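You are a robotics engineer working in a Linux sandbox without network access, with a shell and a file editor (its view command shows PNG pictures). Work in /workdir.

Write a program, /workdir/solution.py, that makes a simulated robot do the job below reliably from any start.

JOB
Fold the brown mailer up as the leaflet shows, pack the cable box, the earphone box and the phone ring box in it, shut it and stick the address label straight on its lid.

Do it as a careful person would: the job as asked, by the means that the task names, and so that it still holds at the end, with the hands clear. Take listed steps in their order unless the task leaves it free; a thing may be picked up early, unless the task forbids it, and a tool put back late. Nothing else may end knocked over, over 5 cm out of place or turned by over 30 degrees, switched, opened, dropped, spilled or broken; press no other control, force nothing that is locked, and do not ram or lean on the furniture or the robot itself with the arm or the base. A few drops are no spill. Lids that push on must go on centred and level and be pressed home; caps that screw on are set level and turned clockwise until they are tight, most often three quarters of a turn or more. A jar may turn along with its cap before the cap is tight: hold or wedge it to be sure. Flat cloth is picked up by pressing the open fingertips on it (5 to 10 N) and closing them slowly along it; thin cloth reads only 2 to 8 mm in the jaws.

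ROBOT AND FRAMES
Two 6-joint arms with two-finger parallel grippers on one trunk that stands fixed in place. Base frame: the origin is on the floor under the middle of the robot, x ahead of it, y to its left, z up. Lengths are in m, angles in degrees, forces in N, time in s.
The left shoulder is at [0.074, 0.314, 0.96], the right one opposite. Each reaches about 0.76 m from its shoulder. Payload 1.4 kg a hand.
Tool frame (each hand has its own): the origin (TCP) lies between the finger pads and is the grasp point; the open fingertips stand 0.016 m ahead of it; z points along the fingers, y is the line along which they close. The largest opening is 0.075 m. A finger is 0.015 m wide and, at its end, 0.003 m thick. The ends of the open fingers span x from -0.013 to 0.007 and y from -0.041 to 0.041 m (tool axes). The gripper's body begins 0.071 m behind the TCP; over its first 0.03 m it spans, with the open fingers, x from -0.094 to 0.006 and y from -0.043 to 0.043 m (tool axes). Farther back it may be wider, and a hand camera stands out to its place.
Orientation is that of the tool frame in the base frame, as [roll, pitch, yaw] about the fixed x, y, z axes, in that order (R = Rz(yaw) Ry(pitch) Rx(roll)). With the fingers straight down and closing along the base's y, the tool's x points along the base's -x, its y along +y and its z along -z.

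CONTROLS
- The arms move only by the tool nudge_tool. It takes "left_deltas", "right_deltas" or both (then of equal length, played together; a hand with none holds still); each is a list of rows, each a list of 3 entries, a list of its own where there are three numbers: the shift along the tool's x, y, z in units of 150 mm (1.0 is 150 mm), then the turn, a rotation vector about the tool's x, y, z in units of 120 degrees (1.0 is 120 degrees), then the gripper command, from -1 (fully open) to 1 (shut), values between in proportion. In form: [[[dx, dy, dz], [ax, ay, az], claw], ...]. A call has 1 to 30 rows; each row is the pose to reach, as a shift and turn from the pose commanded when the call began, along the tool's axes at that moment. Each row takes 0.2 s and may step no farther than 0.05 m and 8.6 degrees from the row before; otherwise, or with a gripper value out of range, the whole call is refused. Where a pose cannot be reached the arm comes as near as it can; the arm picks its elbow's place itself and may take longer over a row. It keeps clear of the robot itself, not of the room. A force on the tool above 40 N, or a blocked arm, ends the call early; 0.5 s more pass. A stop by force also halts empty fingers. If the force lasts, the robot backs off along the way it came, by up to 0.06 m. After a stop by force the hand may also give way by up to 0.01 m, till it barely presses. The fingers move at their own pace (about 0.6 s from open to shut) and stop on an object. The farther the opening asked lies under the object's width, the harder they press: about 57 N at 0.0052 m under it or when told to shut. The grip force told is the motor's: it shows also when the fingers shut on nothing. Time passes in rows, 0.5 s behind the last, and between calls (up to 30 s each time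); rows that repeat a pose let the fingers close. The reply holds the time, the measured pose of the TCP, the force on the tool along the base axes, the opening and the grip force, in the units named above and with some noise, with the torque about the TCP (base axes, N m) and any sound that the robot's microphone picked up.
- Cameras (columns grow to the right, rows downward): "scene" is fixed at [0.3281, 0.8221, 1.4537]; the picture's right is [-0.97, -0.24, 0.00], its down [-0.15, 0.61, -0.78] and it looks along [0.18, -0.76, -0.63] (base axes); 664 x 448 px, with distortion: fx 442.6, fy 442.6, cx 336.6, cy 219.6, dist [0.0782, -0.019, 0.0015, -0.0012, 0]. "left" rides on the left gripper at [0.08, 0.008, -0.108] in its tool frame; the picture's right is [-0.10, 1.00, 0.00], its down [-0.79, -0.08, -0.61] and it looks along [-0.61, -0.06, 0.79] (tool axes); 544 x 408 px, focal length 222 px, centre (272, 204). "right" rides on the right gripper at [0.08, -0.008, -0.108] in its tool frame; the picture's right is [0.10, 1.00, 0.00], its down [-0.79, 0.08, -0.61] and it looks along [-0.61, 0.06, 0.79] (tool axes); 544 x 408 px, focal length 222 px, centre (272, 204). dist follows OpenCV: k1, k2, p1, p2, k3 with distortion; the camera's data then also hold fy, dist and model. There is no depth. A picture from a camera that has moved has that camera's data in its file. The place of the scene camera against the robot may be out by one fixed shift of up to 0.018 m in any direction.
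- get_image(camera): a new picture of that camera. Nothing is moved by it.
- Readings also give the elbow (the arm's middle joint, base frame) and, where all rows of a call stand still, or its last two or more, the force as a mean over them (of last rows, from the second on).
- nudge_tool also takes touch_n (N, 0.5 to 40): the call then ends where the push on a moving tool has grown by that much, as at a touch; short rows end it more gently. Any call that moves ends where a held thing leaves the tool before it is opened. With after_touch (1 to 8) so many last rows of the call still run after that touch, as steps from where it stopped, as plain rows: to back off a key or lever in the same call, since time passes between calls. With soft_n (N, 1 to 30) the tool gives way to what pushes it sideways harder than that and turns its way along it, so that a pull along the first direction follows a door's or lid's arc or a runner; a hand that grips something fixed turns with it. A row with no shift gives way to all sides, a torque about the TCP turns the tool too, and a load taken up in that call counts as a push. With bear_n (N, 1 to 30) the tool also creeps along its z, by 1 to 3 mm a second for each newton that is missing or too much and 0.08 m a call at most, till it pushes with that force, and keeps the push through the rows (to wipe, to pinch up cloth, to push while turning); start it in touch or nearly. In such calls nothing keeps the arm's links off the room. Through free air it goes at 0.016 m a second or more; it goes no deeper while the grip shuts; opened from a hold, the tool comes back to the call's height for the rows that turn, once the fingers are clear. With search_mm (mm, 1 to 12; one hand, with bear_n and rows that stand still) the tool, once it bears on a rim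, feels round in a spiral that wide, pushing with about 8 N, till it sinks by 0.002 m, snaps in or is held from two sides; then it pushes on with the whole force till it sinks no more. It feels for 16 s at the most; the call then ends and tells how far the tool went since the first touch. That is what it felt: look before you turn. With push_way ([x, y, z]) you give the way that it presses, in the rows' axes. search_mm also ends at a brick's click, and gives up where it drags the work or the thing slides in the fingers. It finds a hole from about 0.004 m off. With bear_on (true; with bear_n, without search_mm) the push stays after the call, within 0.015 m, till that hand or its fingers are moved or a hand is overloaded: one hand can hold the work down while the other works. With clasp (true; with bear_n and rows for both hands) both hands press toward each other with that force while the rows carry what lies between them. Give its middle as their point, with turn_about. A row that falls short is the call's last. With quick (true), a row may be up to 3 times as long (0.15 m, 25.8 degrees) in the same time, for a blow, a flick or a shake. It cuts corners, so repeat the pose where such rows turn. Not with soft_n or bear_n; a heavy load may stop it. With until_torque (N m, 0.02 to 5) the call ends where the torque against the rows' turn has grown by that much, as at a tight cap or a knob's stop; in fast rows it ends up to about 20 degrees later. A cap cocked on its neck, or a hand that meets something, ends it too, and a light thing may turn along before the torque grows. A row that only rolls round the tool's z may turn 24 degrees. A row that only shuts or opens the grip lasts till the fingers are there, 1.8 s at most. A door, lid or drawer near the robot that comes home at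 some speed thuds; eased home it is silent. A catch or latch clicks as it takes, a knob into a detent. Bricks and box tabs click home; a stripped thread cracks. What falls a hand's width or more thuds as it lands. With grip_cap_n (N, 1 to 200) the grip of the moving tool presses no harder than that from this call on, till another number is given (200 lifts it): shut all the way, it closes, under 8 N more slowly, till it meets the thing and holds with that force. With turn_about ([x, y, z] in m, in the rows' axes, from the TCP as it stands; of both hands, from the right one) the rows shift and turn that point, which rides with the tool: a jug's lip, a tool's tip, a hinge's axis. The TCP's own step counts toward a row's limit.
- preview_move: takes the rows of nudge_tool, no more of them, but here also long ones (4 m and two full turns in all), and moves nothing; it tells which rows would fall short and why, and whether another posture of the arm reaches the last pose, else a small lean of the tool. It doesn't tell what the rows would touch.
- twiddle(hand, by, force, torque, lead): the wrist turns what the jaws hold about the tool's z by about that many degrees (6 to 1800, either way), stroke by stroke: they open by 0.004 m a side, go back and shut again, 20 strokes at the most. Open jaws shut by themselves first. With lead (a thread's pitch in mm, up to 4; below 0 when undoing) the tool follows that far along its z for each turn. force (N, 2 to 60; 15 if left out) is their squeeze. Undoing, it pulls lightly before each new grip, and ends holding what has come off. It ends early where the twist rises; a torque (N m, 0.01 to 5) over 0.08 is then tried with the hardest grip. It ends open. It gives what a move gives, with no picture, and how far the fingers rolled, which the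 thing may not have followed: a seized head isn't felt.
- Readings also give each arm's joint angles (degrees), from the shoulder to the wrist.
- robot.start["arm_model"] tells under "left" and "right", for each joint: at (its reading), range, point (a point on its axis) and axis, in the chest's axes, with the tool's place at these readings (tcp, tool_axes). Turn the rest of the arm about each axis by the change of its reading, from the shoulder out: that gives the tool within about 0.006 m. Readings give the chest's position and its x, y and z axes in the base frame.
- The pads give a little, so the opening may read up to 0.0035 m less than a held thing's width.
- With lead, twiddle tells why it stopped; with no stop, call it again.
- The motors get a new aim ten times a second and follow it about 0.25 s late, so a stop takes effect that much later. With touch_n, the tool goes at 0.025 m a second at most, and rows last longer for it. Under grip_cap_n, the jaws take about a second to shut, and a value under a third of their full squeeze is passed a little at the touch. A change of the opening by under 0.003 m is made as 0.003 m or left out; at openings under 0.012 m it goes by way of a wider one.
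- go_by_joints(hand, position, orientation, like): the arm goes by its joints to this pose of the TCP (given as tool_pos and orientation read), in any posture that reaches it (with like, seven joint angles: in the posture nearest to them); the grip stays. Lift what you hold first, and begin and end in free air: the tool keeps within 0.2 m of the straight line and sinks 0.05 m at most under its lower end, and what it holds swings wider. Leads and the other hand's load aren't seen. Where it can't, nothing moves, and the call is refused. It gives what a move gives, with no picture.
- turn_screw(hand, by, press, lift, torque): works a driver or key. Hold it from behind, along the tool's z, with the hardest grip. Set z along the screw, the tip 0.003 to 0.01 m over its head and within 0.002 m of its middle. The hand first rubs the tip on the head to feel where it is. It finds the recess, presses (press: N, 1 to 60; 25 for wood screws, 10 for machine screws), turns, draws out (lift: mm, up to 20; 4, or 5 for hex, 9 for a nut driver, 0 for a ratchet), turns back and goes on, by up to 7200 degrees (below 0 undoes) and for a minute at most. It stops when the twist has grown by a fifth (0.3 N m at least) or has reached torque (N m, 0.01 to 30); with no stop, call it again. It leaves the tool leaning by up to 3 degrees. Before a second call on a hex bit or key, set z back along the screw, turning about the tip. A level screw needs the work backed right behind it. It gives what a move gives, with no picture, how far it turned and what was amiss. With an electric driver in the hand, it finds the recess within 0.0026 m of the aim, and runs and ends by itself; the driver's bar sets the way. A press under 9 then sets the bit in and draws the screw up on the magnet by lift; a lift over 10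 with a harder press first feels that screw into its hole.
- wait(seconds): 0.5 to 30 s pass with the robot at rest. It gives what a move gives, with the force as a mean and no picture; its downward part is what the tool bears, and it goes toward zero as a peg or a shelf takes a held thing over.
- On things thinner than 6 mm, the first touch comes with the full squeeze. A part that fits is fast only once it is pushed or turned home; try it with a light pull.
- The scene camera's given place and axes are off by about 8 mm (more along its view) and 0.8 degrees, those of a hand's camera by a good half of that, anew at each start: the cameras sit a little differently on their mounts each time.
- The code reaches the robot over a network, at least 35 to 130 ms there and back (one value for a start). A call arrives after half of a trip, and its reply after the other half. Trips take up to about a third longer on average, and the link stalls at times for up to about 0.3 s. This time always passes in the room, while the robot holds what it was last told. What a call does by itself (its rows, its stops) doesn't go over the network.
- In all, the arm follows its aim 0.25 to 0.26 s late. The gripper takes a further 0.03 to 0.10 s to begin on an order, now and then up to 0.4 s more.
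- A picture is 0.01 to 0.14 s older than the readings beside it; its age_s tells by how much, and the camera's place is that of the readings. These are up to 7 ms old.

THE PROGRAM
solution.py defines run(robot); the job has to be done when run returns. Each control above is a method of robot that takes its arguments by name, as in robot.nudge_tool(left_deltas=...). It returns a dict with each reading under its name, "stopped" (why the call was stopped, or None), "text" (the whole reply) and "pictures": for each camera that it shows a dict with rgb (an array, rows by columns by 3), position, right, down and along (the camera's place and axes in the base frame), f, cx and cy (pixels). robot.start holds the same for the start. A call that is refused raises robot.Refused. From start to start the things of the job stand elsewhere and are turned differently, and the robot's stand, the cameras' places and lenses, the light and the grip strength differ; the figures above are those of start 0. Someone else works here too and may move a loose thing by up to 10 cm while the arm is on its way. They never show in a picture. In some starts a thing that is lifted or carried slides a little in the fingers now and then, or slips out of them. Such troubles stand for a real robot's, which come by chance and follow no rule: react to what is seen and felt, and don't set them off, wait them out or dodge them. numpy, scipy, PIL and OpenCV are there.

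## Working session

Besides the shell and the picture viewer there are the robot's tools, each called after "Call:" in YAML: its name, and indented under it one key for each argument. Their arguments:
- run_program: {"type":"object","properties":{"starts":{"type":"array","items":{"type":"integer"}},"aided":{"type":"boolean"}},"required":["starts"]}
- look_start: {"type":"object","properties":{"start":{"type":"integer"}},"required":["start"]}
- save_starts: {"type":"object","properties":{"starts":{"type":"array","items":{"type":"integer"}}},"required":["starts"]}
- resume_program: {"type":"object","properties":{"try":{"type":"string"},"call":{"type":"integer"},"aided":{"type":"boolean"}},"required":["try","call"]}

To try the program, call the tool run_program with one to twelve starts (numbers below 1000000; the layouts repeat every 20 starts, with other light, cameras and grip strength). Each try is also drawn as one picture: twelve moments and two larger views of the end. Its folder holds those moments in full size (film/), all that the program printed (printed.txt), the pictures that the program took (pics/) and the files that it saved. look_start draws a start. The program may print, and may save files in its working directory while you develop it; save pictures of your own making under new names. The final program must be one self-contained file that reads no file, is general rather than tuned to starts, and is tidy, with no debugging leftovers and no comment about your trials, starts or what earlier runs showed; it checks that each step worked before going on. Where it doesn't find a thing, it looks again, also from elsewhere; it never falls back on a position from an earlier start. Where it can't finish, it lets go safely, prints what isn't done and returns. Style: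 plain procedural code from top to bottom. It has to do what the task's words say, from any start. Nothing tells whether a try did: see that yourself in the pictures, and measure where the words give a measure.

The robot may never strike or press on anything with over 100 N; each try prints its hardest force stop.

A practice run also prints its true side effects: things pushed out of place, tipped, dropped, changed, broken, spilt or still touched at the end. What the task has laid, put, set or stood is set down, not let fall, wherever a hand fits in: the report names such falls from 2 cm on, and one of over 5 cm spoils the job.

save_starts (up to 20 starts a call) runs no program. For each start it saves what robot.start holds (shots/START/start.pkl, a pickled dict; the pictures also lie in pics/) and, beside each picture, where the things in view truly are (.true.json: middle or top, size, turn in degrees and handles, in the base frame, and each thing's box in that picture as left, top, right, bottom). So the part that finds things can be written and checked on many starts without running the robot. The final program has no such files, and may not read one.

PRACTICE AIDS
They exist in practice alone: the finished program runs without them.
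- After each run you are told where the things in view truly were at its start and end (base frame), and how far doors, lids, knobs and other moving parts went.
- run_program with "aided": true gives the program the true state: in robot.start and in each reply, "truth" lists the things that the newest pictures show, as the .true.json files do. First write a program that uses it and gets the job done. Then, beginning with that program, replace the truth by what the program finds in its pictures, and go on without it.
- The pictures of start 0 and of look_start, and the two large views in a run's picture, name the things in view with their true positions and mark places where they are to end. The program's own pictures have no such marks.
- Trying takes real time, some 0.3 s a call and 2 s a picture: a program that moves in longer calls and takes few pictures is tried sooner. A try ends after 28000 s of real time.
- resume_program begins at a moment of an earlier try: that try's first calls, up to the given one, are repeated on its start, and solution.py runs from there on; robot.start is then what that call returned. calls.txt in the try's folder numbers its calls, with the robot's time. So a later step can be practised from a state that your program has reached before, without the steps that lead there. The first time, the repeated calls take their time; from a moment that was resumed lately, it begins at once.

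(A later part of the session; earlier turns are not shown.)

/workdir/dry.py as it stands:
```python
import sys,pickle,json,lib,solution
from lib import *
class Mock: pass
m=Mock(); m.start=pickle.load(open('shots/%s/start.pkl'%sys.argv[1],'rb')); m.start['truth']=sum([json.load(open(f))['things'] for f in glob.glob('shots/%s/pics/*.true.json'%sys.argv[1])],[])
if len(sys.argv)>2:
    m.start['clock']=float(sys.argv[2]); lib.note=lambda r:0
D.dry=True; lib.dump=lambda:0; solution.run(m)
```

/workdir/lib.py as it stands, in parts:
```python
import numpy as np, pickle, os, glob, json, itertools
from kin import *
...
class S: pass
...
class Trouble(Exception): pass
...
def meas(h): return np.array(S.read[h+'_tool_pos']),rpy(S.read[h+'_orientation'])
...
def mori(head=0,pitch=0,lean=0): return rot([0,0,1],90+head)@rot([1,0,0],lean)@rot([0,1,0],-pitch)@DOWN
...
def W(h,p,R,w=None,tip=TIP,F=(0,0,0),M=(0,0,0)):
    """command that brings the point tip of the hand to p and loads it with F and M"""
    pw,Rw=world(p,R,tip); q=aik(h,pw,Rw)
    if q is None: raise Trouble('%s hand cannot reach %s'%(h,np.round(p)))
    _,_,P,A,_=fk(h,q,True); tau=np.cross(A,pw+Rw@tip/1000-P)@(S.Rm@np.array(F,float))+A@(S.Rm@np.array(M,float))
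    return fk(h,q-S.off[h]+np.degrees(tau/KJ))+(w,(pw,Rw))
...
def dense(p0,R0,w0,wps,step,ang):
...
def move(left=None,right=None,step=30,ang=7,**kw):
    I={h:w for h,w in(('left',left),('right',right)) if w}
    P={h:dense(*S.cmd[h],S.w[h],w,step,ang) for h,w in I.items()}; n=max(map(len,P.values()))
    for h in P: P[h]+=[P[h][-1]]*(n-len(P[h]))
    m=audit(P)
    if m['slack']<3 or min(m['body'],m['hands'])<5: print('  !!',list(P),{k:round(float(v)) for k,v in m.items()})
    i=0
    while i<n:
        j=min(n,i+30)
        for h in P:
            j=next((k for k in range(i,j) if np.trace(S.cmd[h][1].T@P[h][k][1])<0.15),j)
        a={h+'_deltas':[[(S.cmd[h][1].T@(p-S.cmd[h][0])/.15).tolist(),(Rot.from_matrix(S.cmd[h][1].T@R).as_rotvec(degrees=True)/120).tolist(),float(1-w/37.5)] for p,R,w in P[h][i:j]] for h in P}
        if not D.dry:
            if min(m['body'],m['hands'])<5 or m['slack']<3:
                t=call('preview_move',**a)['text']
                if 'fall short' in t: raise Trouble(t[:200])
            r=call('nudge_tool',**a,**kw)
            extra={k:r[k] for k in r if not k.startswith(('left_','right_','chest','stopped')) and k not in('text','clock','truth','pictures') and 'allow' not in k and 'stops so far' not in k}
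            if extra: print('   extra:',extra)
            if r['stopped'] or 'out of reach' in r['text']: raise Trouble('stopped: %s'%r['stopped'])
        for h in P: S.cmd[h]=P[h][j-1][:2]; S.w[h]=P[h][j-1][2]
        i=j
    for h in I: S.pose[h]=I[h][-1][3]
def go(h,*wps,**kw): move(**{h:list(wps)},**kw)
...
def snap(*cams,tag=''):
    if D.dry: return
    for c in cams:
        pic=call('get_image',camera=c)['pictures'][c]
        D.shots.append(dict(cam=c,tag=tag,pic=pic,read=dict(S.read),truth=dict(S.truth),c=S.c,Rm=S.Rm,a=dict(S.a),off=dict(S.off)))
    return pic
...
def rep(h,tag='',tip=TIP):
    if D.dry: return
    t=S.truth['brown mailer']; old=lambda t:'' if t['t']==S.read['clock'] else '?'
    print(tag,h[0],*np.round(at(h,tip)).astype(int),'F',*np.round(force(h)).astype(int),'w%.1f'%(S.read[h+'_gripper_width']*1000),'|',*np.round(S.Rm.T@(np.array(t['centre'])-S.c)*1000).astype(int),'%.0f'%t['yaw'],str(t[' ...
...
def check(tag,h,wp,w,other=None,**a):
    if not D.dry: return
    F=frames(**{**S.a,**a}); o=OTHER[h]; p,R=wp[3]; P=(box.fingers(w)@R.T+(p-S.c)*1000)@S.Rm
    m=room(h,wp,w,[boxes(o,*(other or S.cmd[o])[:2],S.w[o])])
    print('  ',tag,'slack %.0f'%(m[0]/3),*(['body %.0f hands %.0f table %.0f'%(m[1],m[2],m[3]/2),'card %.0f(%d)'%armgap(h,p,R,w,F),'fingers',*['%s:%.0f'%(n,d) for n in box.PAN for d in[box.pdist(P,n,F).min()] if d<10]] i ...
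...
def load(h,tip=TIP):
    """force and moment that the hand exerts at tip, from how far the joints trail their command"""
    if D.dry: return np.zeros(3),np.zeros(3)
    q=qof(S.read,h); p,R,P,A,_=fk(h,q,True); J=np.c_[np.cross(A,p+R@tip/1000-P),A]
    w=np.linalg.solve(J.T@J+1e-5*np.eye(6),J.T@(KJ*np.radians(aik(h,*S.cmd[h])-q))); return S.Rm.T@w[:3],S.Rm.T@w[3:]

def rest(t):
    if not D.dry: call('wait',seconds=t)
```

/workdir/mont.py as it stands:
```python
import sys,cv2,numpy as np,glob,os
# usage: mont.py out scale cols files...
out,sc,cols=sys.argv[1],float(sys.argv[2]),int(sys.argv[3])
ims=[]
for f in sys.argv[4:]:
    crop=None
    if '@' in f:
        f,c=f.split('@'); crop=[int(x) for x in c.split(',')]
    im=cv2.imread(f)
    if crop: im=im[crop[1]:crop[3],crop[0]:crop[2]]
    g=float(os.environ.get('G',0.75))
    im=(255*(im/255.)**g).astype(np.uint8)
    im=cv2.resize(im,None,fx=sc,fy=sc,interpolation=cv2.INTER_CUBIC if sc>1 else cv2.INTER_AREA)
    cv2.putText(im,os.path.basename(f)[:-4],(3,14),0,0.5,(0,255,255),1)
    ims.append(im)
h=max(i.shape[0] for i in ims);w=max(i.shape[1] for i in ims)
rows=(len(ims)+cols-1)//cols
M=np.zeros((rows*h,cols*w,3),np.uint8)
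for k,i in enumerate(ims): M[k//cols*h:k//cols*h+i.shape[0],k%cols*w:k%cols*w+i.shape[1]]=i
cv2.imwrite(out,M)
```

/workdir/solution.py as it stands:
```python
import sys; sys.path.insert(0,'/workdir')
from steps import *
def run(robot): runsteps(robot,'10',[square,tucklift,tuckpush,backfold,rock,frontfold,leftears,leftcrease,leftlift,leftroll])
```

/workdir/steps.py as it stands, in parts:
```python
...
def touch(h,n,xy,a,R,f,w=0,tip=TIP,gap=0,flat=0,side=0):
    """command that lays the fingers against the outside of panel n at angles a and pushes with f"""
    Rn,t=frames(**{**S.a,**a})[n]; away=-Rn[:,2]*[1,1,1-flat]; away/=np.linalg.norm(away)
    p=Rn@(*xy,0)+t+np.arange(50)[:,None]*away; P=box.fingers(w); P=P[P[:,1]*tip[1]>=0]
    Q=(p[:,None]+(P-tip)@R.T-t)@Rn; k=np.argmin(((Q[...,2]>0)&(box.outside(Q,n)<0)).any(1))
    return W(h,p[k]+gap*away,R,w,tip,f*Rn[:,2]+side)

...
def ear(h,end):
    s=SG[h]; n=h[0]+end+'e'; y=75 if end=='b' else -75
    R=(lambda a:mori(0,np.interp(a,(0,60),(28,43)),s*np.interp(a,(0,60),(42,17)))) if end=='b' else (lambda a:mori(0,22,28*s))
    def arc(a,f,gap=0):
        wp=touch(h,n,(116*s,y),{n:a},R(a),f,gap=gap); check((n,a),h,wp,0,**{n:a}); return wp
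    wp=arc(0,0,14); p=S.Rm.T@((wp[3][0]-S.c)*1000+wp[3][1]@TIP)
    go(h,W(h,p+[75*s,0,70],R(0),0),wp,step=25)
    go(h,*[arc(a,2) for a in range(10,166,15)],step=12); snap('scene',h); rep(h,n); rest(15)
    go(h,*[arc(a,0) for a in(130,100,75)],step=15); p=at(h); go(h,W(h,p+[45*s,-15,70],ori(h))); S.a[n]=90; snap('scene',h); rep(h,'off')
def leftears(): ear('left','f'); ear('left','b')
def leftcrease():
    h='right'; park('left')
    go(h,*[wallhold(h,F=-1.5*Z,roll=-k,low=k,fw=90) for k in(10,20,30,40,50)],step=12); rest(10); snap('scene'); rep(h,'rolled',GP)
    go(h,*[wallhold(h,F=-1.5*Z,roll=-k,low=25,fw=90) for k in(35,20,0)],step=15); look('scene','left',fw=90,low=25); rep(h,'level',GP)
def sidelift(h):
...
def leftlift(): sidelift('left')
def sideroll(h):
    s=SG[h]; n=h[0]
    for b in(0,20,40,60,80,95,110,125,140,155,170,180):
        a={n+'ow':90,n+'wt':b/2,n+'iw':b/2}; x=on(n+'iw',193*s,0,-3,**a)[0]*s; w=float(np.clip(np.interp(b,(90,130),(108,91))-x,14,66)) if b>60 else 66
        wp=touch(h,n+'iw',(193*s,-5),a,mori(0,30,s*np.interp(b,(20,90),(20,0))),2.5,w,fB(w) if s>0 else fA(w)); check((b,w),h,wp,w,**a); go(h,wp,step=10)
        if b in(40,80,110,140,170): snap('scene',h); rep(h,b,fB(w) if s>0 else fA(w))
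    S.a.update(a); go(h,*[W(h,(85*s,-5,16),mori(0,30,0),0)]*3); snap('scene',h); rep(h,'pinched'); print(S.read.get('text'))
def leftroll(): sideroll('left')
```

```bash
cd /workdir && sed -i 's/np.interp(a,(0,60),(28,43)),s\*np.interp(a,(0,60),(42,17))/np.interp(a,(0,25,70),(12,22,43)),s*np.interp(a,(0,25,70),(50,42,17))/; s/for k in(10,20,30,40,50)\]/for k in(10,20,30,40)]/; s/for k in(35,20,0)\]/for k in(28,15,0)]/' steps.py; python3 dry.py 10 172.4 | grep -v lfe
```

```text
resumed /workdir/st/10_172.40.pkl 172.4
== leftears
   ('lbe', 0) slack 44 body 227 hands 121 table 3 card 1(2) fingers
   ('lbe', 10) slack 48 body 191 hands 110 table 15 card 3(2) fingers lbe:-1
   ('lbe', 25) slack 56 body 170 hands 105 table 23 card 3(2) fingers lbe:-0
   ('lbe', 40) slack 57 body 149 hands 96 table 36 card 10(2) fingers lbe:-0
   ('lbe', 55) slack 52 body 134 hands 82 table 41 card 21(2) fingers lbe:1
   ('lbe', 70) slack 50 body 122 hands 62 table 32 card 24(2) fingers lbe:0
   ('lbe', 85) slack 51 body 120 hands 51 table 34 card 24(2) fingers lbe:0
   ('lbe', 100) slack 52 body 121 hands 42 table 34 card 22(2) fingers lbe:0
   ('lbe', 115) slack 54 body 124 hands 34 table 34 card 20(2) fingers lbe:0
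   ('lbe', 130) slack 56 body 129 hands 28 table 32 card 17(2) fingers lbe:1
   ('lbe', 145) slack 58 body 136 hands 25 table 30 card 18(2) fingers lbe:1
   ('lbe', 160) slack 61 body 144 hands 24 table 27 card 14(5) fingers lbe:0
   ('lbe', 130) slack 56 body 124 hands 37 table 32 card 17(2) fingers lbe:1
   ('lbe', 100) slack 52 body 119 hands 53 table 34 card 22(2) fingers lbe:0
   ('lbe', 75) slack 50 body 122 hands 69 table 33 card 23(2) fingers lbe:1
== leftcrease
   {'roll': -10, 'low': 10, 'fw': 90} slack 51 body 157 hands 278 table 119 card 25(2) fingers fw:-1 rfe:4
   {'roll': -20, 'low': 20, 'fw': 90} slack 39 body 160 hands 227 table 145 card 25(2) fingers fw:-1 rfe:4
   {'roll': -30, 'low': 30, 'fw': 90} slack 25 body 154 hands 177 table 168 card 25(2) fingers fw:-1 rfe:4
   {'roll': -40, 'low': 40, 'fw': 90} slack 9 body 153 hands 131 table 168 card 25(2) fingers fw:-1 rfe:4
   {'roll': -28, 'low': 25, 'fw': 90} slack 28 body 167 hands 187 table 164 card 25(2) fingers fw:-1 rfe:4
   {'roll': -15, 'low': 25, 'fw': 90} slack 45 body 158 hands 253 table 133 card 25(2) fingers fw:-1 rfe:4
   {'roll': 0, 'low': 25, 'fw': 90} slack 56 body 156 hands 319 table 77 card 25(2) fingers fw:-1 rfe:4
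== leftlift
   33.0 slack 49 body 117 hands 159 table 51 card 38(2) fingers liw:0
   42.166666666666664 slack 49 body 116 hands 148 table 70 card 37(2) fingers liw:1
   51.33333333333333 slack 48 body 116 hands 137 table 88 card 37(2) fingers liw:0
   60.5 slack 48 body 115 hands 123 table 103 card 36(2) fingers liw:1
   69.66666666666666 slack 48 body 113 hands 106 table 114 card 35(2) fingers liw:0
   78.83333333333333 slack 52 body 117 hands 90 table 125 card 36(2) fingers liw:0
   88.0 slack 57 body 120 hands 72 table 132 card 37(2) fingers liw:1
== leftroll
   (0, 66) slack 53 body 120 hands 78 table 122 card 32(2) fingers liw:1
   (20, 66) slack 55 body 117 hands 68 table 122 card 36(2) fingers liw:0
   (40, 66) slack 60 body 116 hands 55 table 124 card 40(2) fingers liw:0
   (60, 66) slack 65 body 113 hands 37 table 122 card 44(2) fingers liw:1
   (80, 62.51908953058572) slack 64 body 108 hands 28 table 114 card 46(2) fingers liw:0
   (95, 62.65512745285292) slack 62 body 104 hands 24 table 106 card 44(2) fingers liw:1
   (110, 55.721144911059525) slack 63 body 98 hands 24 table 95 card 35(2) fingers low:9 lwt:9 liw:1
clock: 172.4
left_tool_pos: [0.2739, 0.3273, 1.0036]
left_orientation: [179.9, -0.1, 149.5]
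left_ft_force: [-0.5, 0.2, 0.1]
left_mean force: [-0.14, 0.0, -0.08]
left_moment: [0.01, -0.03, 0.02]
left_gripper_width: 0.0748
left_finger_force: 0.0
left_joint angles: [-1.1, -4.2, 0.0, 103.3, 80.9, 90.1, -31.6]
left_elbow: [0.0612, 0.3001, 1.2229]
right_tool_pos: [0.3763, -0.1003, 0.8037]
right_orientation: [174.7, 30.4, -92.1]
right_ft_force: [-1.5, 1.5, 1.0]
right_mean force: [-1.1, 0.05, 1.28]
right_moment: [-0.04, -0.12, -0.02]
right_gripper_width: 0.0025
right_finger_force: 60.2
right_joint angles: [24.9, 29.0, 0.0, 111.1, 30.2, 60.6, -61.8]
right_elbow: [0.194, -0.238, 1.1909]
chest position: [0.0, 0.0001, 0.96]
chest axes: [[1.0, 0.0, 0.0], [0.0, 1.0, 0.0], [0.0, 0.0, 1.0]]
== end
```

```bash
cd /workdir && sed -i "s/; print(S.read.get('text'))//" steps.py; python3 dry.py 10 172.4 | tail -7
```

```text
   (110, 55.721144911059525) slack 63 body 98 hands 24 table 95 card 35(2) fingers low:9 lwt:9 liw:1
   (125, 46.03323311300457) slack 65 body 95 hands 24 table 84 card 25(2) fingers lfe:7 low:3 lwt:3 liw:0
   (140, 38.09036617979392) slack 67 body 93 hands 27 table 74 card 18(2) fingers lfe:4 low:1 lwt:1 liw:1
   (155, 30.182036932822413) slack 66 body 93 hands 32 table 66 card 13(2) fingers lfe:5 low:2 lwt:2 liw:1
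   (170, 20.734701654680123) slack 66 body 94 hands 38 table 61 card 11(2) fingers lfe:6 low:3 lwt:3 liw:0
   (180, 14.0) slack 67 body 95 hands 42 table 60 card 10(2) fingers lfe:3 low:4 lwt:0 liw:-0
== end
```

Call:
resume_program:
  try: "044_start10"
  call: 86
  aided: true

```text
start 10: the program ran to its end; ended at 269 s after 55 calls; force stops 0; side effects: ob box front is still touched; ob box left side is still touched; ob box left inner is still touched; picture: runs/045_start10/film.png
truly, at the start (base frame, m): brown mailer middle [0.42, -0.037, 0.751], turned -96.0 degrees; cable box middle [0.519, 0.364, 0.762], turned 41.0 degrees; brown mailer inside top [0.424, -0.037, 0.753], turned -96.0 degrees; earphone box middle [0.568, 0.303, 0.762], turned 33.0 degrees; phone ring box middle [0.616, 0.242, 0.762], turned 44.0 degrees; address label middle [0.511, -0.415, 0.825], turned -90.0 degrees; brown mailer right front ear middle [0.33, -0.135, 0.751], turned to -0.0 degrees (shut 90.0, open 0.0); brown mailer front wall middle [0.34, -0.028, 0.751], turned to 0.0 degrees (shut 90.0, open 0.0); brown mailer right outer wall middle [0.407, -0.153, 0.751], turned to -0.0 degrees (shut 90.0, open 0.0); brown mailer right wall top middle [0.404, -0.185, 0.751], turned to -0.0 degrees (shut 90.0, open 0.0); brown mailer right inner wall middle [0.4, -0.217, 0.751], turned to -0.0 degrees (shut 90.0, open 0.0); brown mailer left front ear middle [0.353, 0.079, 0.751], turned to -0.0 degrees (shut 90.0, open 0.0); brown mailer right back ear middle [0.487, -0.152, 0.751], turned to 0.0 degrees (shut 90.0, open 0.0); brown mailer back wall middle [0.5, -0.045, 0.751], turned to -0.0 degrees (shut 90.0, open 0.0); brown mailer left outer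 wall middle [0.433, 0.08, 0.751], turned to -0.0 degrees (shut 90.0, open 0.0); brown mailer left wall top middle [0.436, 0.112, 0.751], turned to -0.0 degrees (shut 90.0, open 0.0)
truly, at the end (base frame, m): brown mailer middle [0.435, -0.037, 0.753], turned -89.0 degrees; cable box middle [0.519, 0.364, 0.762], turned 41.0 degrees; brown mailer inside top [0.439, -0.037, 0.754], turned -89.0 degrees; earphone box middle [0.568, 0.303, 0.762], turned 33.0 degrees; phone ring box middle [0.616, 0.242, 0.762], turned 44.0 degrees; address label middle [0.511, -0.415, 0.825], turned -90.0 degrees; brown mailer left inner wall middle [0.434, 0.036, 0.789], turned to 104.7 degrees (shut 90.0, open 0.0); brown mailer left wall top middle [0.434, 0.049, 0.813], turned to 54.4 degrees (shut 90.0, open 0.0); brown mailer left outer wall middle [0.433, 0.051, 0.782], turned to 88.9 degrees (shut 90.0, open 0.0); brown mailer left front ear middle [0.402, 0.047, 0.783], turned to 89.3 degrees (shut 90.0, open 0.0); brown mailer right front ear middle [0.384, -0.146, 0.782], turned to 0.0 degrees (shut 90.0, open 0.0); brown mailer left back ear middle [0.478, 0.049, 0.787], turned to 88.8 degrees (shut 90.0, open 0.0); brown mailer front wall middle [0.382, -0.039, 0.783], turned to 85.9 degrees (shut 90.0, open 0.0); brown mailer right outer wall middle [0.437, -0.155, 0.754], turned to 0.9 degrees (shut 90.0, open 0.0); brown mailer back wall middle [0.501, -0.036, 0.777], turned to 61.6 degrees (shut 90.0, open 0.0); brown mailer left lid wing middle [0.538, 0.063, 0.845], turned to -0.0 degrees (shut 90.0, open 0.0)
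truly, parts that move: brown mailer right front ear turns from 90 (shut) to 0 (open) degrees: -0 at the start, -0 to -0 on the way, 0 at the end; brown mailer front wall turns from 90 (shut) to 0 (open) degrees: 0 at the start, -0.4 to 93.1 on the way, 85.9 at the end; brown mailer right outer wall turns from 90 (shut) to 0 (open) degrees: -0 at the start, -0 to 1.2 on the way, 0.9 at the end; brown mailer right wall top turns from 90 (shut) to 0 (open) degrees: -0 at the start, -0 to -0 on the way, -0 at the end; brown mailer right inner wall turns from 90 (shut) to 0 (open) degrees: -0 at the start, -0.1 to -0 on the way, -0.1 at the end; brown mailer left front ear turns from 90 (shut) to 0 (open) degrees: -0 at the start, -1.4 to 116.8 on the way, 89.3 at the end; brown mailer right back ear turns from 90 (shut) to 0 (open) degrees: 0 at the start, -0.7 to 1 on the way, 0.9 at the end; brown mailer back wall turns from 90 (shut) to 0 (open) degrees: -0 at the start, -0 to 78.2 on the way, 61.6 at the end
resumed /workdir/st/10_172.40.pkl 172.4
== before leftears call 87
lfe l -74 -25 22 F -4 0 3 w0.0 | 5 4 2 -90 1 | bw=69 fw=93 lfe=117
off l -144 -37 90 F 0 1 -1 w0.0 | 5 3 2 -90 0 | bw=69 fw=93 lfe=107
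lbe l -58 54 34 F -2 -2 0 w0.0 | 4 3 2 -90 1 | bw=58 fw=92 lbe=141 lfe=68
off l -146 20 99 F 0 1 0 w0.0 | 4 4 2 -90 1 | bw=61 fw=92 lbe=84 lfe=68
== before leftcrease call 106
rolled r -8 -47 134 F 1 -1 1 w2.5 | -27 7 57 -90 37 | bw=61 fw=85 lbe=84 lfe=79 low=37
level r 62 -55 49 F -1 0 2 w2.5 | 0 0 3 -89 1 | bw=61 fw=87 lbe=84 lfe=70 low=17
== before leftlift call 114
in l -187 -15 14 F -1 2 -1 w0.0 | 0 0 3 -89 1 | bw=61 fw=87 lbe=84 lfe=70 low=17
up l -98 -13 108 F -2 -1 0 w0.0 | 1 2 4 -88 2 | bw=61? fw=85 lbe=84 lfe=86 liw=7 low=71 lwt=26
== before leftroll call 119
40 l -60 -6 103 F -1 -1 0 w65.5 | 1 2 4 -88 2 | bw=61? fw=86 lbe=90 lfe=90 liw=9 low=90 lwt=29
80 l -43 -7 79 F -2 -2 2 w62.7 | 2 2 3 -88 2 | bw=61? fw=86 lbe=94 lfe=90 liw=14 low=90 lwt=60
110 l -47 -7 57 F 0 -2 3 w55.7 | 3 2 3 -88 2 | bw=61 fw=86 lbe=88 lfe=89 liw=36 low=86 lwt=73
140 l -55 -4 40 F 1 0 3 w37.8 | 3 2 3 -88 2 | bw=62 fw=86 lbe=88 lfe=89 liw=71 low=87 lwt=66
TROUBLE stopped: stopped in row 1 (left hand): the held thing left the tool; the commanded pose is now the measured one
```

```bash
cd /workdir && ls runs/045_start10/pics | grep png | tr '\n' ' '; tail -12 runs/045_start10/calls.txt
```

```text
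116_scene.png 117_left.png 122_scene.png 123_left.png 126_scene.png 127_left.png 132_scene.png 133_left.png 139_scene.png 141_scene.png 142_left.png 146_scene.png 147_left.png 152_scene.png 153_left.png 156_scene.png 157_left.png 160_scene.png 161_left.png 164_scene.png 165_left.png 168_scene.png 169_left.png 170_right.png 130 263.0 s nudge_tool
131 263.1 s get_image
132 263.2 s get_image
133 264.2 s nudge_tool
134 265.6 s nudge_tool
135 265.7 s get_image
136 265.8 s get_image
137 266.6 s nudge_tool
138 268.4 s nudge_tool
139 268.5 s get_image
140 268.6 s get_image
141 268.8 s get_image
```

```bash
cd /workdir/runs/045_start10/pics && python3 /workdir/mont.py /workdir/v/a.png 0.8 3 117_left.png 127_left.png 147_left.png 161_left.png 169_left.png 170_right.png && python3 /workdir/mont.py /workdir/v/b.png 2 3 116_scene.png@200,150,420,350 126_scene.png@200,150,420,350 168_scene.png@200,150,420,350
```

```text
(no output)
```

View /workdir/v/a.png

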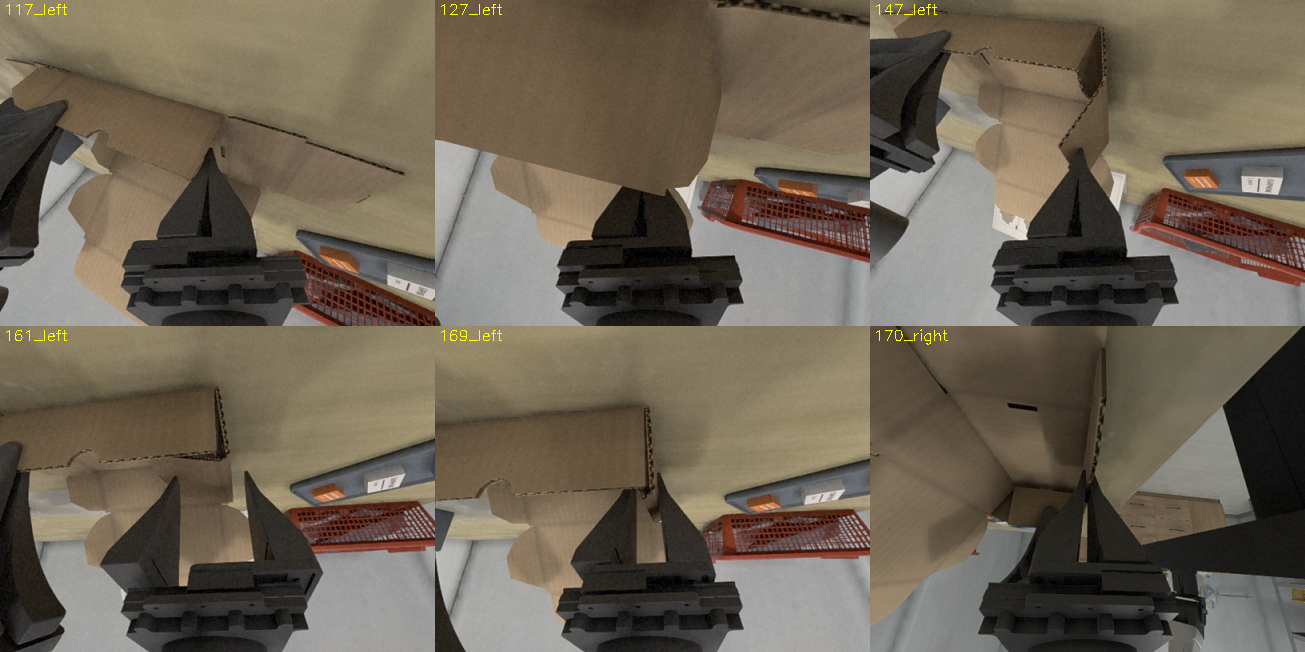

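```bash
cd /workdir && python3 - <<'E'
s=open('lib.py').read()
s=s.replace("""            if r['stopped'] or 'out of reach' in r['text']: raise Trouble('stopped: %s'%r['stopped'])
""","""            if r['stopped'] and 'left the tool' in r['stopped']:
                print('   ',r['stopped'][:60]); k=i+int(re.search(r'row (\\d+)',r['stopped']).group(1))-1
                for h in P: S.cmd[h]=meas(h); P[h]=dense(*S.cmd[h],S.w[h],P[h][k:],step+1,ang+.5)
                i,n=0,max(map(len,P.values()))
                for h in P: P[h]+=[P[h][-1]]*(n-len(P[h]))
                continue
            if r['stopped'] or 'out of reach' in r['text']: raise Trouble('stopped: %s'%r['stopped'])
""").replace("import numpy as np, pickle,","import numpy as np, re, pickle,")
open('lib.py','w').write(s)
s=open('steps.py').read()
s=s.replace("""snap('scene',h); rep(h,'pinched')""","""snap('scene',h,OTHER[h]); rep(h,'pinched'); go(h,*[W(h,(85*s,-5,16),mori(0,30,0),40)]*2); rest(3); snap('scene',h,OTHER[h]); rep(h,'opened')""")
open('steps.py','w').write(s)
E
grep -n "wait" runs/045_start10/calls.txt | tail -5
```

```text
101:101 222.2 s wait
106:106 226.6 s wait
109:109 242.6 s wait
114:114 246.4 s wait
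119:119 255.3 s wait
```

Call:
resume_program:
  try: "045_start10"
  call: 119
  aided: true

```text
start 10: the program ran to its end; ended at 281 s after 37 calls; force stops 0; side effects: ob box front is still touched; ob box left inner is still touched; picture: runs/046_start10/film.png
truly, at the start (base frame, m): brown mailer middle [0.42, -0.037, 0.751], turned -96.0 degrees; cable box middle [0.519, 0.364, 0.762], turned 41.0 degrees; brown mailer inside top [0.424, -0.037, 0.753], turned -96.0 degrees; earphone box middle [0.568, 0.303, 0.762], turned 33.0 degrees; phone ring box middle [0.616, 0.242, 0.762], turned 44.0 degrees; address label middle [0.511, -0.415, 0.825], turned -90.0 degrees; brown mailer right front ear middle [0.33, -0.135, 0.751], turned to -0.0 degrees (shut 90.0, open 0.0); brown mailer front wall middle [0.34, -0.028, 0.751], turned to 0.0 degrees (shut 90.0, open 0.0); brown mailer right outer wall middle [0.407, -0.153, 0.751], turned to -0.0 degrees (shut 90.0, open 0.0); brown mailer right wall top middle [0.404, -0.185, 0.751], turned to -0.0 degrees (shut 90.0, open 0.0); brown mailer right inner wall middle [0.4, -0.217, 0.751], turned to -0.0 degrees (shut 90.0, open 0.0); brown mailer left front ear middle [0.353, 0.079, 0.751], turned to -0.0 degrees (shut 90.0, open 0.0); brown mailer right back ear middle [0.487, -0.152, 0.751], turned to 0.0 degrees (shut 90.0, open 0.0); brown mailer back wall middle [0.5, -0.045, 0.751], turned to -0.0 degrees (shut 90.0, open 0.0); brown mailer left outer wall middle [0.433, 0.08, 0.751], turned to -0.0 degrees (shut 90.0, open 0.0); brown mailer left wall top middle [0.436, 0.112, 0.751], turned to -0.0 degrees (shut 90.0, open 0.0)
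truly, at the end (base frame, m): brown mailer middle [0.437, -0.037, 0.753], turned -89.0 degrees; cable box middle [0.519, 0.364, 0.762], turned 41.0 degrees; brown mailer inside top [0.441, -0.037, 0.754], turned -89.0 degrees; earphone box middle [0.568, 0.303, 0.762], turned 33.0 degrees; phone ring box middle [0.616, 0.242, 0.762], turned 44.0 degrees; address label middle [0.511, -0.415, 0.825], turned -90.0 degrees; brown mailer left inner wall middle [0.436, 0.033, 0.792], turned to 102.2 degrees (shut 90.0, open 0.0); brown mailer left outer wall middle [0.436, 0.052, 0.782], turned to 88.2 degrees (shut 90.0, open 0.0); brown mailer left front ear middle [0.404, 0.048, 0.783], turned to 89.2 degrees (shut 90.0, open 0.0); brown mailer left wall top middle [0.437, 0.051, 0.814], turned to 47.1 degrees (shut 90.0, open 0.0); brown mailer right front ear middle [0.386, -0.146, 0.782], turned to 0.0 degrees (shut 90.0, open 0.0); brown mailer left back ear middle [0.48, 0.05, 0.787], turned to 88.5 degrees (shut 90.0, open 0.0); brown mailer front wall middle [0.384, -0.038, 0.783], turned to 85.4 degrees (shut 90.0, open 0.0); brown mailer right outer wall middle [0.44, -0.154, 0.754], turned to 0.8 degrees (shut 90.0, open 0.0); brown mailer back wall middle [0.503, -0.035, 0.777], turned to 62.1 degrees (shut 90.0, open 0.0); brown mailer left lid wing middle [0.539, 0.064, 0.846], turned to -0.0 degrees (shut 90.0, open 0.0)
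truly, parts that move: brown mailer right front ear turns from 90 (shut) to 0 (open) degrees: -0 at the start, -0 to -0 on the way, 0 at the end; brown mailer front wall turns from 90 (shut) to 0 (open) degrees: 0 at the start, 0 to 93.1 on the way, 85.4 at the end; brown mailer right outer wall turns from 90 (shut) to 0 (open) degrees: -0 at the start, -0 to 1 on the way, 0.8 at the end; brown mailer right wall top turns from 90 (shut) to 0 (open) degrees: -0 at the start, -0 to -0 on the way, -0 at the end; brown mailer right inner wall turns from 90 (shut) to 0 (open) degrees: -0 at the start, -0.1 to -0 on the way, -0.1 at the end; brown mailer left front ear turns from 90 (shut) to 0 (open) degrees: -0 at the start, -1.3 to 116.8 on the way, 89.2 at the end; brown mailer right back ear turns from 90 (shut) to 0 (open) degrees: 0 at the start, 0 to 1 on the way, 0.9 at the end; brown mailer back wall turns from 90 (shut) to 0 (open) degrees: -0 at the start, -0 to 69.3 on the way, 62.1 at the end
resumed /workdir/st/10_255.30.pkl 255.3
== before leftroll call 120
40 l -61 -7 101 F -4 -2 2 w65.5 | 2 2 4 -88 2 | bw=61 fw=86 lbe=90 lfe=90 liw=9 low=90 lwt=29
80 l -44 -7 78 F -2 -2 2 w62.7 | 3 2 3 -88 2 | bw=61? fw=86 lbe=94 lfe=90 liw=14 low=90 lwt=61
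110 l -47 -8 56 F -2 -1 3 w55.7 | 3 2 3 -88 2 | bw=61 fw=86 lbe=90 lfe=89 liw=39 low=87 lwt=72
140 l -55 -4 40 F 1 -1 3 w37.8 | 3 2 3 -88 2 | bw=62 fw=86 lbe=88 lfe=89 liw=70 low=87 lwt=66
    stopped in row 1 (left hand): the held thing left the tool; 
170 l -69 -1 33 F 2 -1 6 w19.9 | 3 3 3 -89 2 | bw=62 fw=86 lbe=89 lfe=89 liw=107 low=89 lwt=54
pinched l -82 1 32 F 0 -1 6 w8.4 | 4 5 3 -89 1 | bw=62 fw=86 lbe=90 lfe=90 liw=123 low=90 lwt=55
opened l -78 1 29 F 0 0 1 w40.3 | 3 5 3 -89 2 | bw=62 fw=85 lbe=88 lfe=89 liw=102 low=88 lwt=47
== before end call 153
```

```bash
cd /workdir/runs/046_start10/pics && ls | grep png | tr '\n' ' '; python3 - <<'E'
import pickle
sh=pickle.load(open('/workdir/runs/046_start10/shots.pkl','rb'))
t=sh[-1]['truth']
for n in('low','lwt','liw','lbe','lfe','brown mailer'): print(n,t[n])
E
```

```text
156_scene.png 157_left.png 160_scene.png 161_left.png 164_scene.png 165_left.png 168_scene.png 169_left.png 173_scene.png 174_left.png 177_scene.png 178_left.png 179_right.png 182_scene.png 183_left.png 184_right.png 186_scene.png 187_left.png 188_right.png low {'name': 'brown mailer left outer wall', 'centre': [0.436, 0.052, 0.782], 'moves': 'turns', 'axis': [1.0, 0.02, -0.03], 'pivot': [0.435, 0.051, 0.753], 'now': 88.2, 'shut_open': [90.0, 0.0], 't': 280.7}
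lwt {'name': 'brown mailer left wall top', 'centre': [0.437, 0.051, 0.814], 'moves': 'turns', 'axis': [1.0, 0.02, -0.03], 'pivot': [0.436, 0.053, 0.811], 'now': 47.1, 'shut_open': [90.0, 0.0], 't': 280.7}
liw {'name': 'brown mailer left inner wall', 'centre': [0.436, 0.033, 0.792], 'handles': [[0.436, 0.022, 0.774]], 'moves': 'turns', 'axis': [1.0, 0.02, -0.03], 'pivot': [0.437, 0.048, 0.816], 'now': 102.2, 'shut_open': [90.0, 0.0], 't': 280.7}
lbe {'name': 'brown mailer left back ear', 'centre': [0.48, 0.05, 0.787], 'handles': [[0.464, 0.05, 0.792]], 'moves': 'turns', 'axis': [0.49, 0.01, 0.87], 'pivot': [0.501, 0.049, 0.777], 'now': 88.5, 'shut_open': [90.0, 0.0], 't': 280.7}
lfe {'name': 'brown mailer left front ear', 'centre': [0.404, 0.048, 0.783], 'handles': [[0.422, 0.048, 0.78]], 'moves': 'turns', 'axis': [0.05, 0.0, -1.0], 'pivot': [0.382, 0.047, 0.784], 'now': 89.2, 'shut_open': [90.0, 0.0], 't': 280.7}
brown mailer {'name': 'brown mailer', 'centre': [0.437, -0.037, 0.753], 'size': [0.176, 0.103, 0.003], 'yaw': -89.0, 'tilt': 2, 'foot_top_z': [0.75, 0.756], 't': 280.7}
```

```bash
cd /workdir && cat >> steps.py <<'E'
def pressA():
    h='left'; R=mori(0,30,0); S.watch=('low','lwt','liw','bw','fw','lbe','lfe')
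    go(h,W(h,(-70,-25,100),R,60),step=15); snap('scene',h,'right'); rep(h,'free')
    R=mori(-80,10,0); go(h,W(h,(-82,-5,100),R,0),W(h,(-82,-5,75),R,0))
    for f in(3,8,16): go(h,W(h,(-82,-5,63),R,0,F=-f*Z),step=6); snap('scene',h,'right'); rep(h,f)
    rest(15); go(h,W(h,(-82,-5,100),R,0)); snap('scene',h,'right'); rep(h,'free')
E
sed -i 's/leftroll\]/leftroll,pressA]/' solution.py; python3 dry.py 10 280.5 | tail -7
```

```text
resumed /workdir/st/10_280.70.pkl 280.5
== pressA
== end
```

Call:
resume_program:
  try: "046_start10"
  call: 153
  aided: true

```text
start 10: the program ran to its end; ended at 311 s after 27 calls; force stops 0; side effects: ob box front is still touched; picture: runs/047_start10/film.png
truly, at the start (base frame, m): brown mailer middle [0.42, -0.037, 0.751], turned -96.0 degrees; cable box middle [0.519, 0.364, 0.762], turned 41.0 degrees; brown mailer inside top [0.424, -0.037, 0.753], turned -96.0 degrees; earphone box middle [0.568, 0.303, 0.762], turned 33.0 degrees; phone ring box middle [0.616, 0.242, 0.762], turned 44.0 degrees; address label middle [0.511, -0.415, 0.825], turned -90.0 degrees; brown mailer right front ear middle [0.33, -0.135, 0.751], turned to -0.0 degrees (shut 90.0, open 0.0); brown mailer front wall middle [0.34, -0.028, 0.751], turned to 0.0 degrees (shut 90.0, open 0.0); brown mailer right outer wall middle [0.407, -0.153, 0.751], turned to -0.0 degrees (shut 90.0, open 0.0); brown mailer right wall top middle [0.404, -0.185, 0.751], turned to -0.0 degrees (shut 90.0, open 0.0); brown mailer right inner wall middle [0.4, -0.217, 0.751], turned to -0.0 degrees (shut 90.0, open 0.0); brown mailer left front ear middle [0.353, 0.079, 0.751], turned to -0.0 degrees (shut 90.0, open 0.0); brown mailer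 right back ear middle [0.487, -0.152, 0.751], turned to 0.0 degrees (shut 90.0, open 0.0); brown mailer back wall middle [0.5, -0.045, 0.751], turned to -0.0 degrees (shut 90.0, open 0.0); brown mailer left outer wall middle [0.433, 0.08, 0.751], turned to -0.0 degrees (shut 90.0, open 0.0); brown mailer left wall top middle [0.436, 0.112, 0.751], turned to -0.0 degrees (shut 90.0, open 0.0)
truly, at the end (base frame, m): brown mailer middle [0.437, -0.037, 0.753], turned -88.0 degrees; cable box middle [0.519, 0.364, 0.762], turned 41.0 degrees; brown mailer inside top [0.441, -0.037, 0.754], turned -88.0 degrees; earphone box middle [0.568, 0.303, 0.762], turned 33.0 degrees; phone ring box middle [0.616, 0.242, 0.762], turned 44.0 degrees; address label middle [0.511, -0.415, 0.825], turned -90.0 degrees; brown mailer left inner wall middle [0.434, 0.066, 0.815], turned to 67.0 degrees (shut 90.0, open 0.0); brown mailer right front ear middle [0.388, -0.146, 0.782], turned to 0.0 degrees (shut 90.0, open 0.0); brown mailer front wall middle [0.384, -0.039, 0.782], turned to 86.1 degrees (shut 90.0, open 0.0); brown mailer left wall top middle [0.433, 0.09, 0.798], turned to 36.3 degrees (shut 90.0, open 0.0); brown mailer left front ear middle [0.403, 0.05, 0.781], turned to 82.5 degrees (shut 90.0, open 0.0); brown mailer left outer wall middle [0.434, 0.071, 0.773], turned to 48.3 degrees (shut 90.0, open 0.0); brown mailer left back ear middle [0.479, 0.052, 0.786], turned to 83.1 degrees (shut 90.0, open 0.0); brown mailer right outer wall middle [0.442, -0.155, 0.755], turned to 0.8 degrees (shut 90.0, open 0.0); brown mailer left lid wing middle [0.536, 0.065, 0.847], turned to -0.0 degrees (shut 90.0, open 0.0); brown mailer right back ear middle [0.505,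 -0.142, 0.778], turned to 0.9 degrees (shut 90.0, open 0.0)
truly, parts that move: brown mailer right front ear turns from 90 (shut) to 0 (open) degrees: -0 at the start, -0 to -0 on the way, 0 at the end; brown mailer front wall turns from 90 (shut) to 0 (open) degrees: 0 at the start, 0 to 86.2 on the way, 86.1 at the end; brown mailer right outer wall turns from 90 (shut) to 0 (open) degrees: -0 at the start, -0 to 1 on the way, 0.8 at the end; brown mailer right wall top turns from 90 (shut) to 0 (open) degrees: -0 at the start, -0 to -0 on the way, -0 at the end; brown mailer right inner wall turns from 90 (shut) to 0 (open) degrees: -0 at the start, -0 to -0 on the way, -0 at the end; brown mailer left front ear turns from 90 (shut) to 0 (open) degrees: -0 at the start, -0 to 90 on the way, 82.5 at the end; brown mailer right back ear turns from 90 (shut) to 0 (open) degrees: 0 at the start, 0 to 0.9 on the way, 0.9 at the end; brown mailer back wall turns from 90 (shut) to 0 (open) degrees: -0 at the start, -0 to 62.6 on the way, 62.6 at the end
resumed /workdir/st/10_280.70.pkl 280.7
== before pressA call 154
free l -72 -25 96 F 0 0 -1 w60.5 | 3 5 3 -89 2 | bw=62 fw=85 lbe=78 lfe=82 liw=67 low=50 lwt=36
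3 l -85 -5 66 F 0 -1 2 w0.0 | 3 5 3 -89 2 | bw=62 fw=85 lbe=79 lfe=82 liw=77 low=47 lwt=40
8 l -83 -7 65 F -1 -2 9 w0.0 | 3 5 3 -88 1 | bw=62 fw=85 lbe=79 lfe=82 liw=78 low=48 lwt=39
16 l -83 -8 62 F 1 0 16 w0.0 | 4 6 3 -88 1 | bw=62 fw=86 lbe=81 lfe=83 liw=80 low=49 lwt=37
free l -84 -8 94 F -2 -1 -1 w0.0 | 4 5 3 -88 1 | bw=60 fw=86 lbe=83 lfe=83 liw=67 low=48 lwt=36
== before end call 177
```

```bash
cd /workdir && python3 - <<'E'
s=open('steps.py').read()
s=s[:s.index('def sideroll')]+'''def sideroll(h):
    s=SG[h]; n=h[0]; inner=fB if s>0 else fA; S.watch=('low','lwt','liw','bw','fw','lbe','lfe')
    for b in(0,20,40,60,80,95):
        a={n+'ow':90,n+'wt':b/2,n+'iw':b/2}; w=66
        wp=touch(h,n+'iw',(193*s,-5),a,mori(0,30,s*np.interp(b,(20,90),(20,10))),2.5,w,inner(w)); check((b,w),h,wp,w,**a); go(h,wp,step=10)
    snap('scene','right'); rep(h,b,inner(w))
    for x,z,w,fz in((55,55,38,4),(64,52,27,6),(68,50,23,10),(68,40,23,8),(68,25,23,6),(73,18,17,5),(77,14,13,5),(80,10,10,5),(83,8,0,10)):
        wp=W(h,(x*s,-5,z),mori(0,30,s*np.interp(z,(40,55),(0,10))),w,inner(w),(-2*s,0,-fz)); go(h,wp,wp,step=6); snap('scene','right'); rep(h,(x,z,w),inner(w))
    rest(3); snap(h); go(h,*[W(h,(80*s,-5,22),mori(0,30,0),40)]*2); snap('scene',h,OTHER[h]); rep(h,'opened')
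def leftroll(): sideroll('left')
'''
open('steps.py','w').write(s)
E
sed -i 's/leftroll,pressA\]/leftroll]/' solution.py; python3 dry.py 10 255.3 | tail -7
```

```text
   (0, 66) slack 54 body 127 hands 82 table 122 card 32(2) fingers liw:1
   (20, 66) slack 56 body 124 hands 72 table 122 card 36(2) fingers liw:0
   (40, 66) slack 59 body 120 hands 62 table 121 card 41(2) fingers liw:1
   (60, 66) slack 62 body 115 hands 46 table 114 card 44(2) fingers liw:0
   (80, 66) slack 64 body 109 hands 43 table 104 card 46(2) fingers liw:1
   (95, 66) slack 65 body 104 hands 44 table 95 card 38(2) fingers lfe:8 liw:1
== end
```

Call:
resume_program:
  try: "045_start10"
  call: 119
  aided: true

```text
start 10: the program ran to its end; ended at 287 s after 47 calls; force stops 0; side effects: ob box front is still touched; ob box left inner is still touched; picture: runs/048_start10/film.png
truly, at the start (base frame, m): brown mailer middle [0.42, -0.037, 0.751], turned -96.0 degrees; cable box middle [0.519, 0.364, 0.762], turned 41.0 degrees; brown mailer inside top [0.424, -0.037, 0.753], turned -96.0 degrees; earphone box middle [0.568, 0.303, 0.762], turned 33.0 degrees; phone ring box middle [0.616, 0.242, 0.762], turned 44.0 degrees; address label middle [0.511, -0.415, 0.825], turned -90.0 degrees; brown mailer right front ear middle [0.33, -0.135, 0.751], turned to -0.0 degrees (shut 90.0, open 0.0); brown mailer front wall middle [0.34, -0.028, 0.751], turned to 0.0 degrees (shut 90.0, open 0.0); brown mailer right outer wall middle [0.407, -0.153, 0.751], turned to -0.0 degrees (shut 90.0, open 0.0); brown mailer right wall top middle [0.404, -0.185, 0.751], turned to -0.0 degrees (shut 90.0, open 0.0); brown mailer right inner wall middle [0.4, -0.217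, 0.751], turned to -0.0 degrees (shut 90.0, open 0.0); brown mailer left front ear middle [0.353, 0.079, 0.751], turned to -0.0 degrees (shut 90.0, open 0.0); brown mailer right back ear middle [0.487, -0.152, 0.751], turned to 0.0 degrees (shut 90.0, open 0.0); brown mailer back wall middle [0.5, -0.045, 0.751], turned to -0.0 degrees (shut 90.0, open 0.0); brown mailer left outer wall middle [0.433, 0.08, 0.751], turned to -0.0 degrees (shut 90.0, open 0.0); brown mailer left wall top middle [0.436, 0.112, 0.751], turned to -0.0 degrees (shut 90.0, open 0.0)
truly, at the end (base frame, m): brown mailer middle [0.437, -0.042, 0.753], turned -89.0 degrees; cable box middle [0.519, 0.364, 0.762], turned 41.0 degrees; brown mailer inside top [0.441, -0.042, 0.754], turned -89.0 degrees; earphone box middle [0.568, 0.303, 0.762], turned 33.0 degrees; phone ring box middle [0.616, 0.242, 0.762], turned 44.0 degrees; address label middle [0.511, -0.415, 0.825], turned -90.0 degrees; brown mailer left front ear middle [0.406, 0.043, 0.781], turned to 89.3 degrees (shut 90.0, open 0.0); brown mailer left outer wall middle [0.436, 0.047, 0.781], turned to 89.0 degrees (shut 90.0, open 0.0); brown mailer left inner wall middle [0.436, 0.031, 0.789], turned to 108.2 degrees (shut 90.0, open 0.0); brown mailer left wall top middle [0.436, 0.045, 0.812], turned to 47.3 degrees (shut 90.0, open 0.0); brown mailer right front ear middle [0.386, -0.15, 0.781], turned to 0.0 degrees (shut 90.0, open 0.0); brown mailer left back ear middle [0.479, 0.044, 0.786], turned to 89.0 degrees (shut 90.0, open 0.0); brown mailer front wall middle [0.384, -0.042, 0.782], turned to 87.0 degrees (shut 90.0, open 0.0); brown mailer right outer wall middle [0.439, -0.159, 0.754], turned to 0.8 degrees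 (shut 90.0, open 0.0); brown mailer back wall middle [0.501, -0.041, 0.778], turned to 64.2 degrees (shut 90.0, open 0.0); brown mailer right back ear middle [0.502, -0.148, 0.778], turned to 0.9 degrees (shut 90.0, open 0.0)
truly, parts that move: brown mailer right front ear turns from 90 (shut) to 0 (open) degrees: -0 at the start, -0 to -0 on the way, 0 at the end; brown mailer front wall turns from 90 (shut) to 0 (open) degrees: 0 at the start, 0 to 87.5 on the way, 87 at the end; brown mailer right outer wall turns from 90 (shut) to 0 (open) degrees: -0 at the start, -0 to 1 on the way, 0.8 at the end; brown mailer right wall top turns from 90 (shut) to 0 (open) degrees: -0 at the start, -0 to -0 on the way, -0 at the end; brown mailer right inner wall turns from 90 (shut) to 0 (open) degrees: -0 at the start, -0 to -0 on the way, -0 at the end; brown mailer left front ear turns from 90 (shut) to 0 (open) degrees: -0 at the start, -0 to 90 on the way, 89.3 at the end; brown mailer right back ear turns from 90 (shut) to 0 (open) degrees: 0 at the start, 0 to 0.9 on the way, 0.9 at the end; brown mailer back wall turns from 90 (shut) to 0 (open) degrees: -0 at the start, -0 to 64.2 on the way, 64.2 at the end
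resumed /workdir/st/10_255.30.pkl 255.3
== before leftroll call 120
95 l -43 -7 67 F 1 -1 2 w65.8 | 3 2 3 -88 2 | bw=61? fw=86 lbe=93 lfe=89 liw=24 low=90 lwt=66
(55, 55, 38) l -49 -8 61 F 0 -1 6 w37.8 | 3 2 3 -88 2 | bw=62 fw=86 lbe=102 lfe=90 liw=24 low=90 lwt=74
(64, 52, 27) l -57 -8 58 F -1 -2 7 w27.7 | 5 2 3 -89 1 | bw=62 fw=86 lbe=99 lfe=90 liw=50 low=90 lwt=63
(68, 50, 23) l -62 -10 47 F 0 0 5 w22.7 | 7 2 3 -89 1 | bw=63 fw=87 lbe=91 lfe=89 liw=77 low=89 lwt=64
(68, 40, 23) l -61 -9 41 F -2 -1 6 w23.0 | 7 2 3 -89 1 | bw=63 fw=87 lbe=90 lfe=89 liw=89 low=89 lwt=61
(68, 25, 23) l -60 -8 33 F -2 -1 7 w23.0 | 7 2 3 -89 1 | bw=63 fw=88 lbe=90 lfe=89 liw=98 low=89 lwt=58
    stopped in row 2 (left hand): the held thing left the tool; 
(73, 18, 17) l -64 -5 32 F -3 -3 12 w18.2 | 8 4 3 -89 1 | bw=63 fw=87 lbe=89 lfe=89 liw=111 low=89 lwt=51
(77, 14, 13) l -67 -4 31 F -2 -3 13 w15.1 | 8 5 3 -89 1 | bw=63 fw=87 lbe=89 lfe=89 liw=115 low=90 lwt=52
(80, 10, 10) l -69 -4 31 F -3 -5 15 w13.4 | 8 5 3 -89 1 | bw=63 fw=87 lbe=89 lfe=90 liw=117 low=90 lwt=53
(83, 8, 0) l -75 -4 29 F -4 -4 21 w8.7 | 9 5 3 -89 1 | bw=64 fw=87 lbe=90 lfe=90 liw=124 low=90 lwt=54
opened l -74 -5 20 F 1 1 0 w39.8 | 8 5 3 -89 1 | bw=64 fw=87 lbe=89 lfe=89 liw=109 low=89 lwt=47
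== before end call 163
```

```bash
cd /workdir && python3 - <<'E'
s=open('steps.py').read()
s=s.replace("def leftears(): ear('left','f'); ear('left','b')","def leftears(): ear('left','f')")
s=s.replace("""    for x,z,w,fz in((55,55,38,4),(64,52,27,6),(68,50,23,10),(68,40,23,8),(68,25,23,6),(73,18,17,5),(77,14,13,5),(80,10,10,5),(83,8,0,10)):""","""    for x,z,w,fz in((55,55,38,4),(64,50,27,5),(68,40,23,5),(68,25,23,4),(73,22,17,3),(77,22,13,3),(80,22,10,3),(83,22,0,3)):""")
s=s.replace("(-2*s,0,-fz)","(-s,0,-fz)")
open('steps.py','w').write(s)
E
```

```text
(no output)
```

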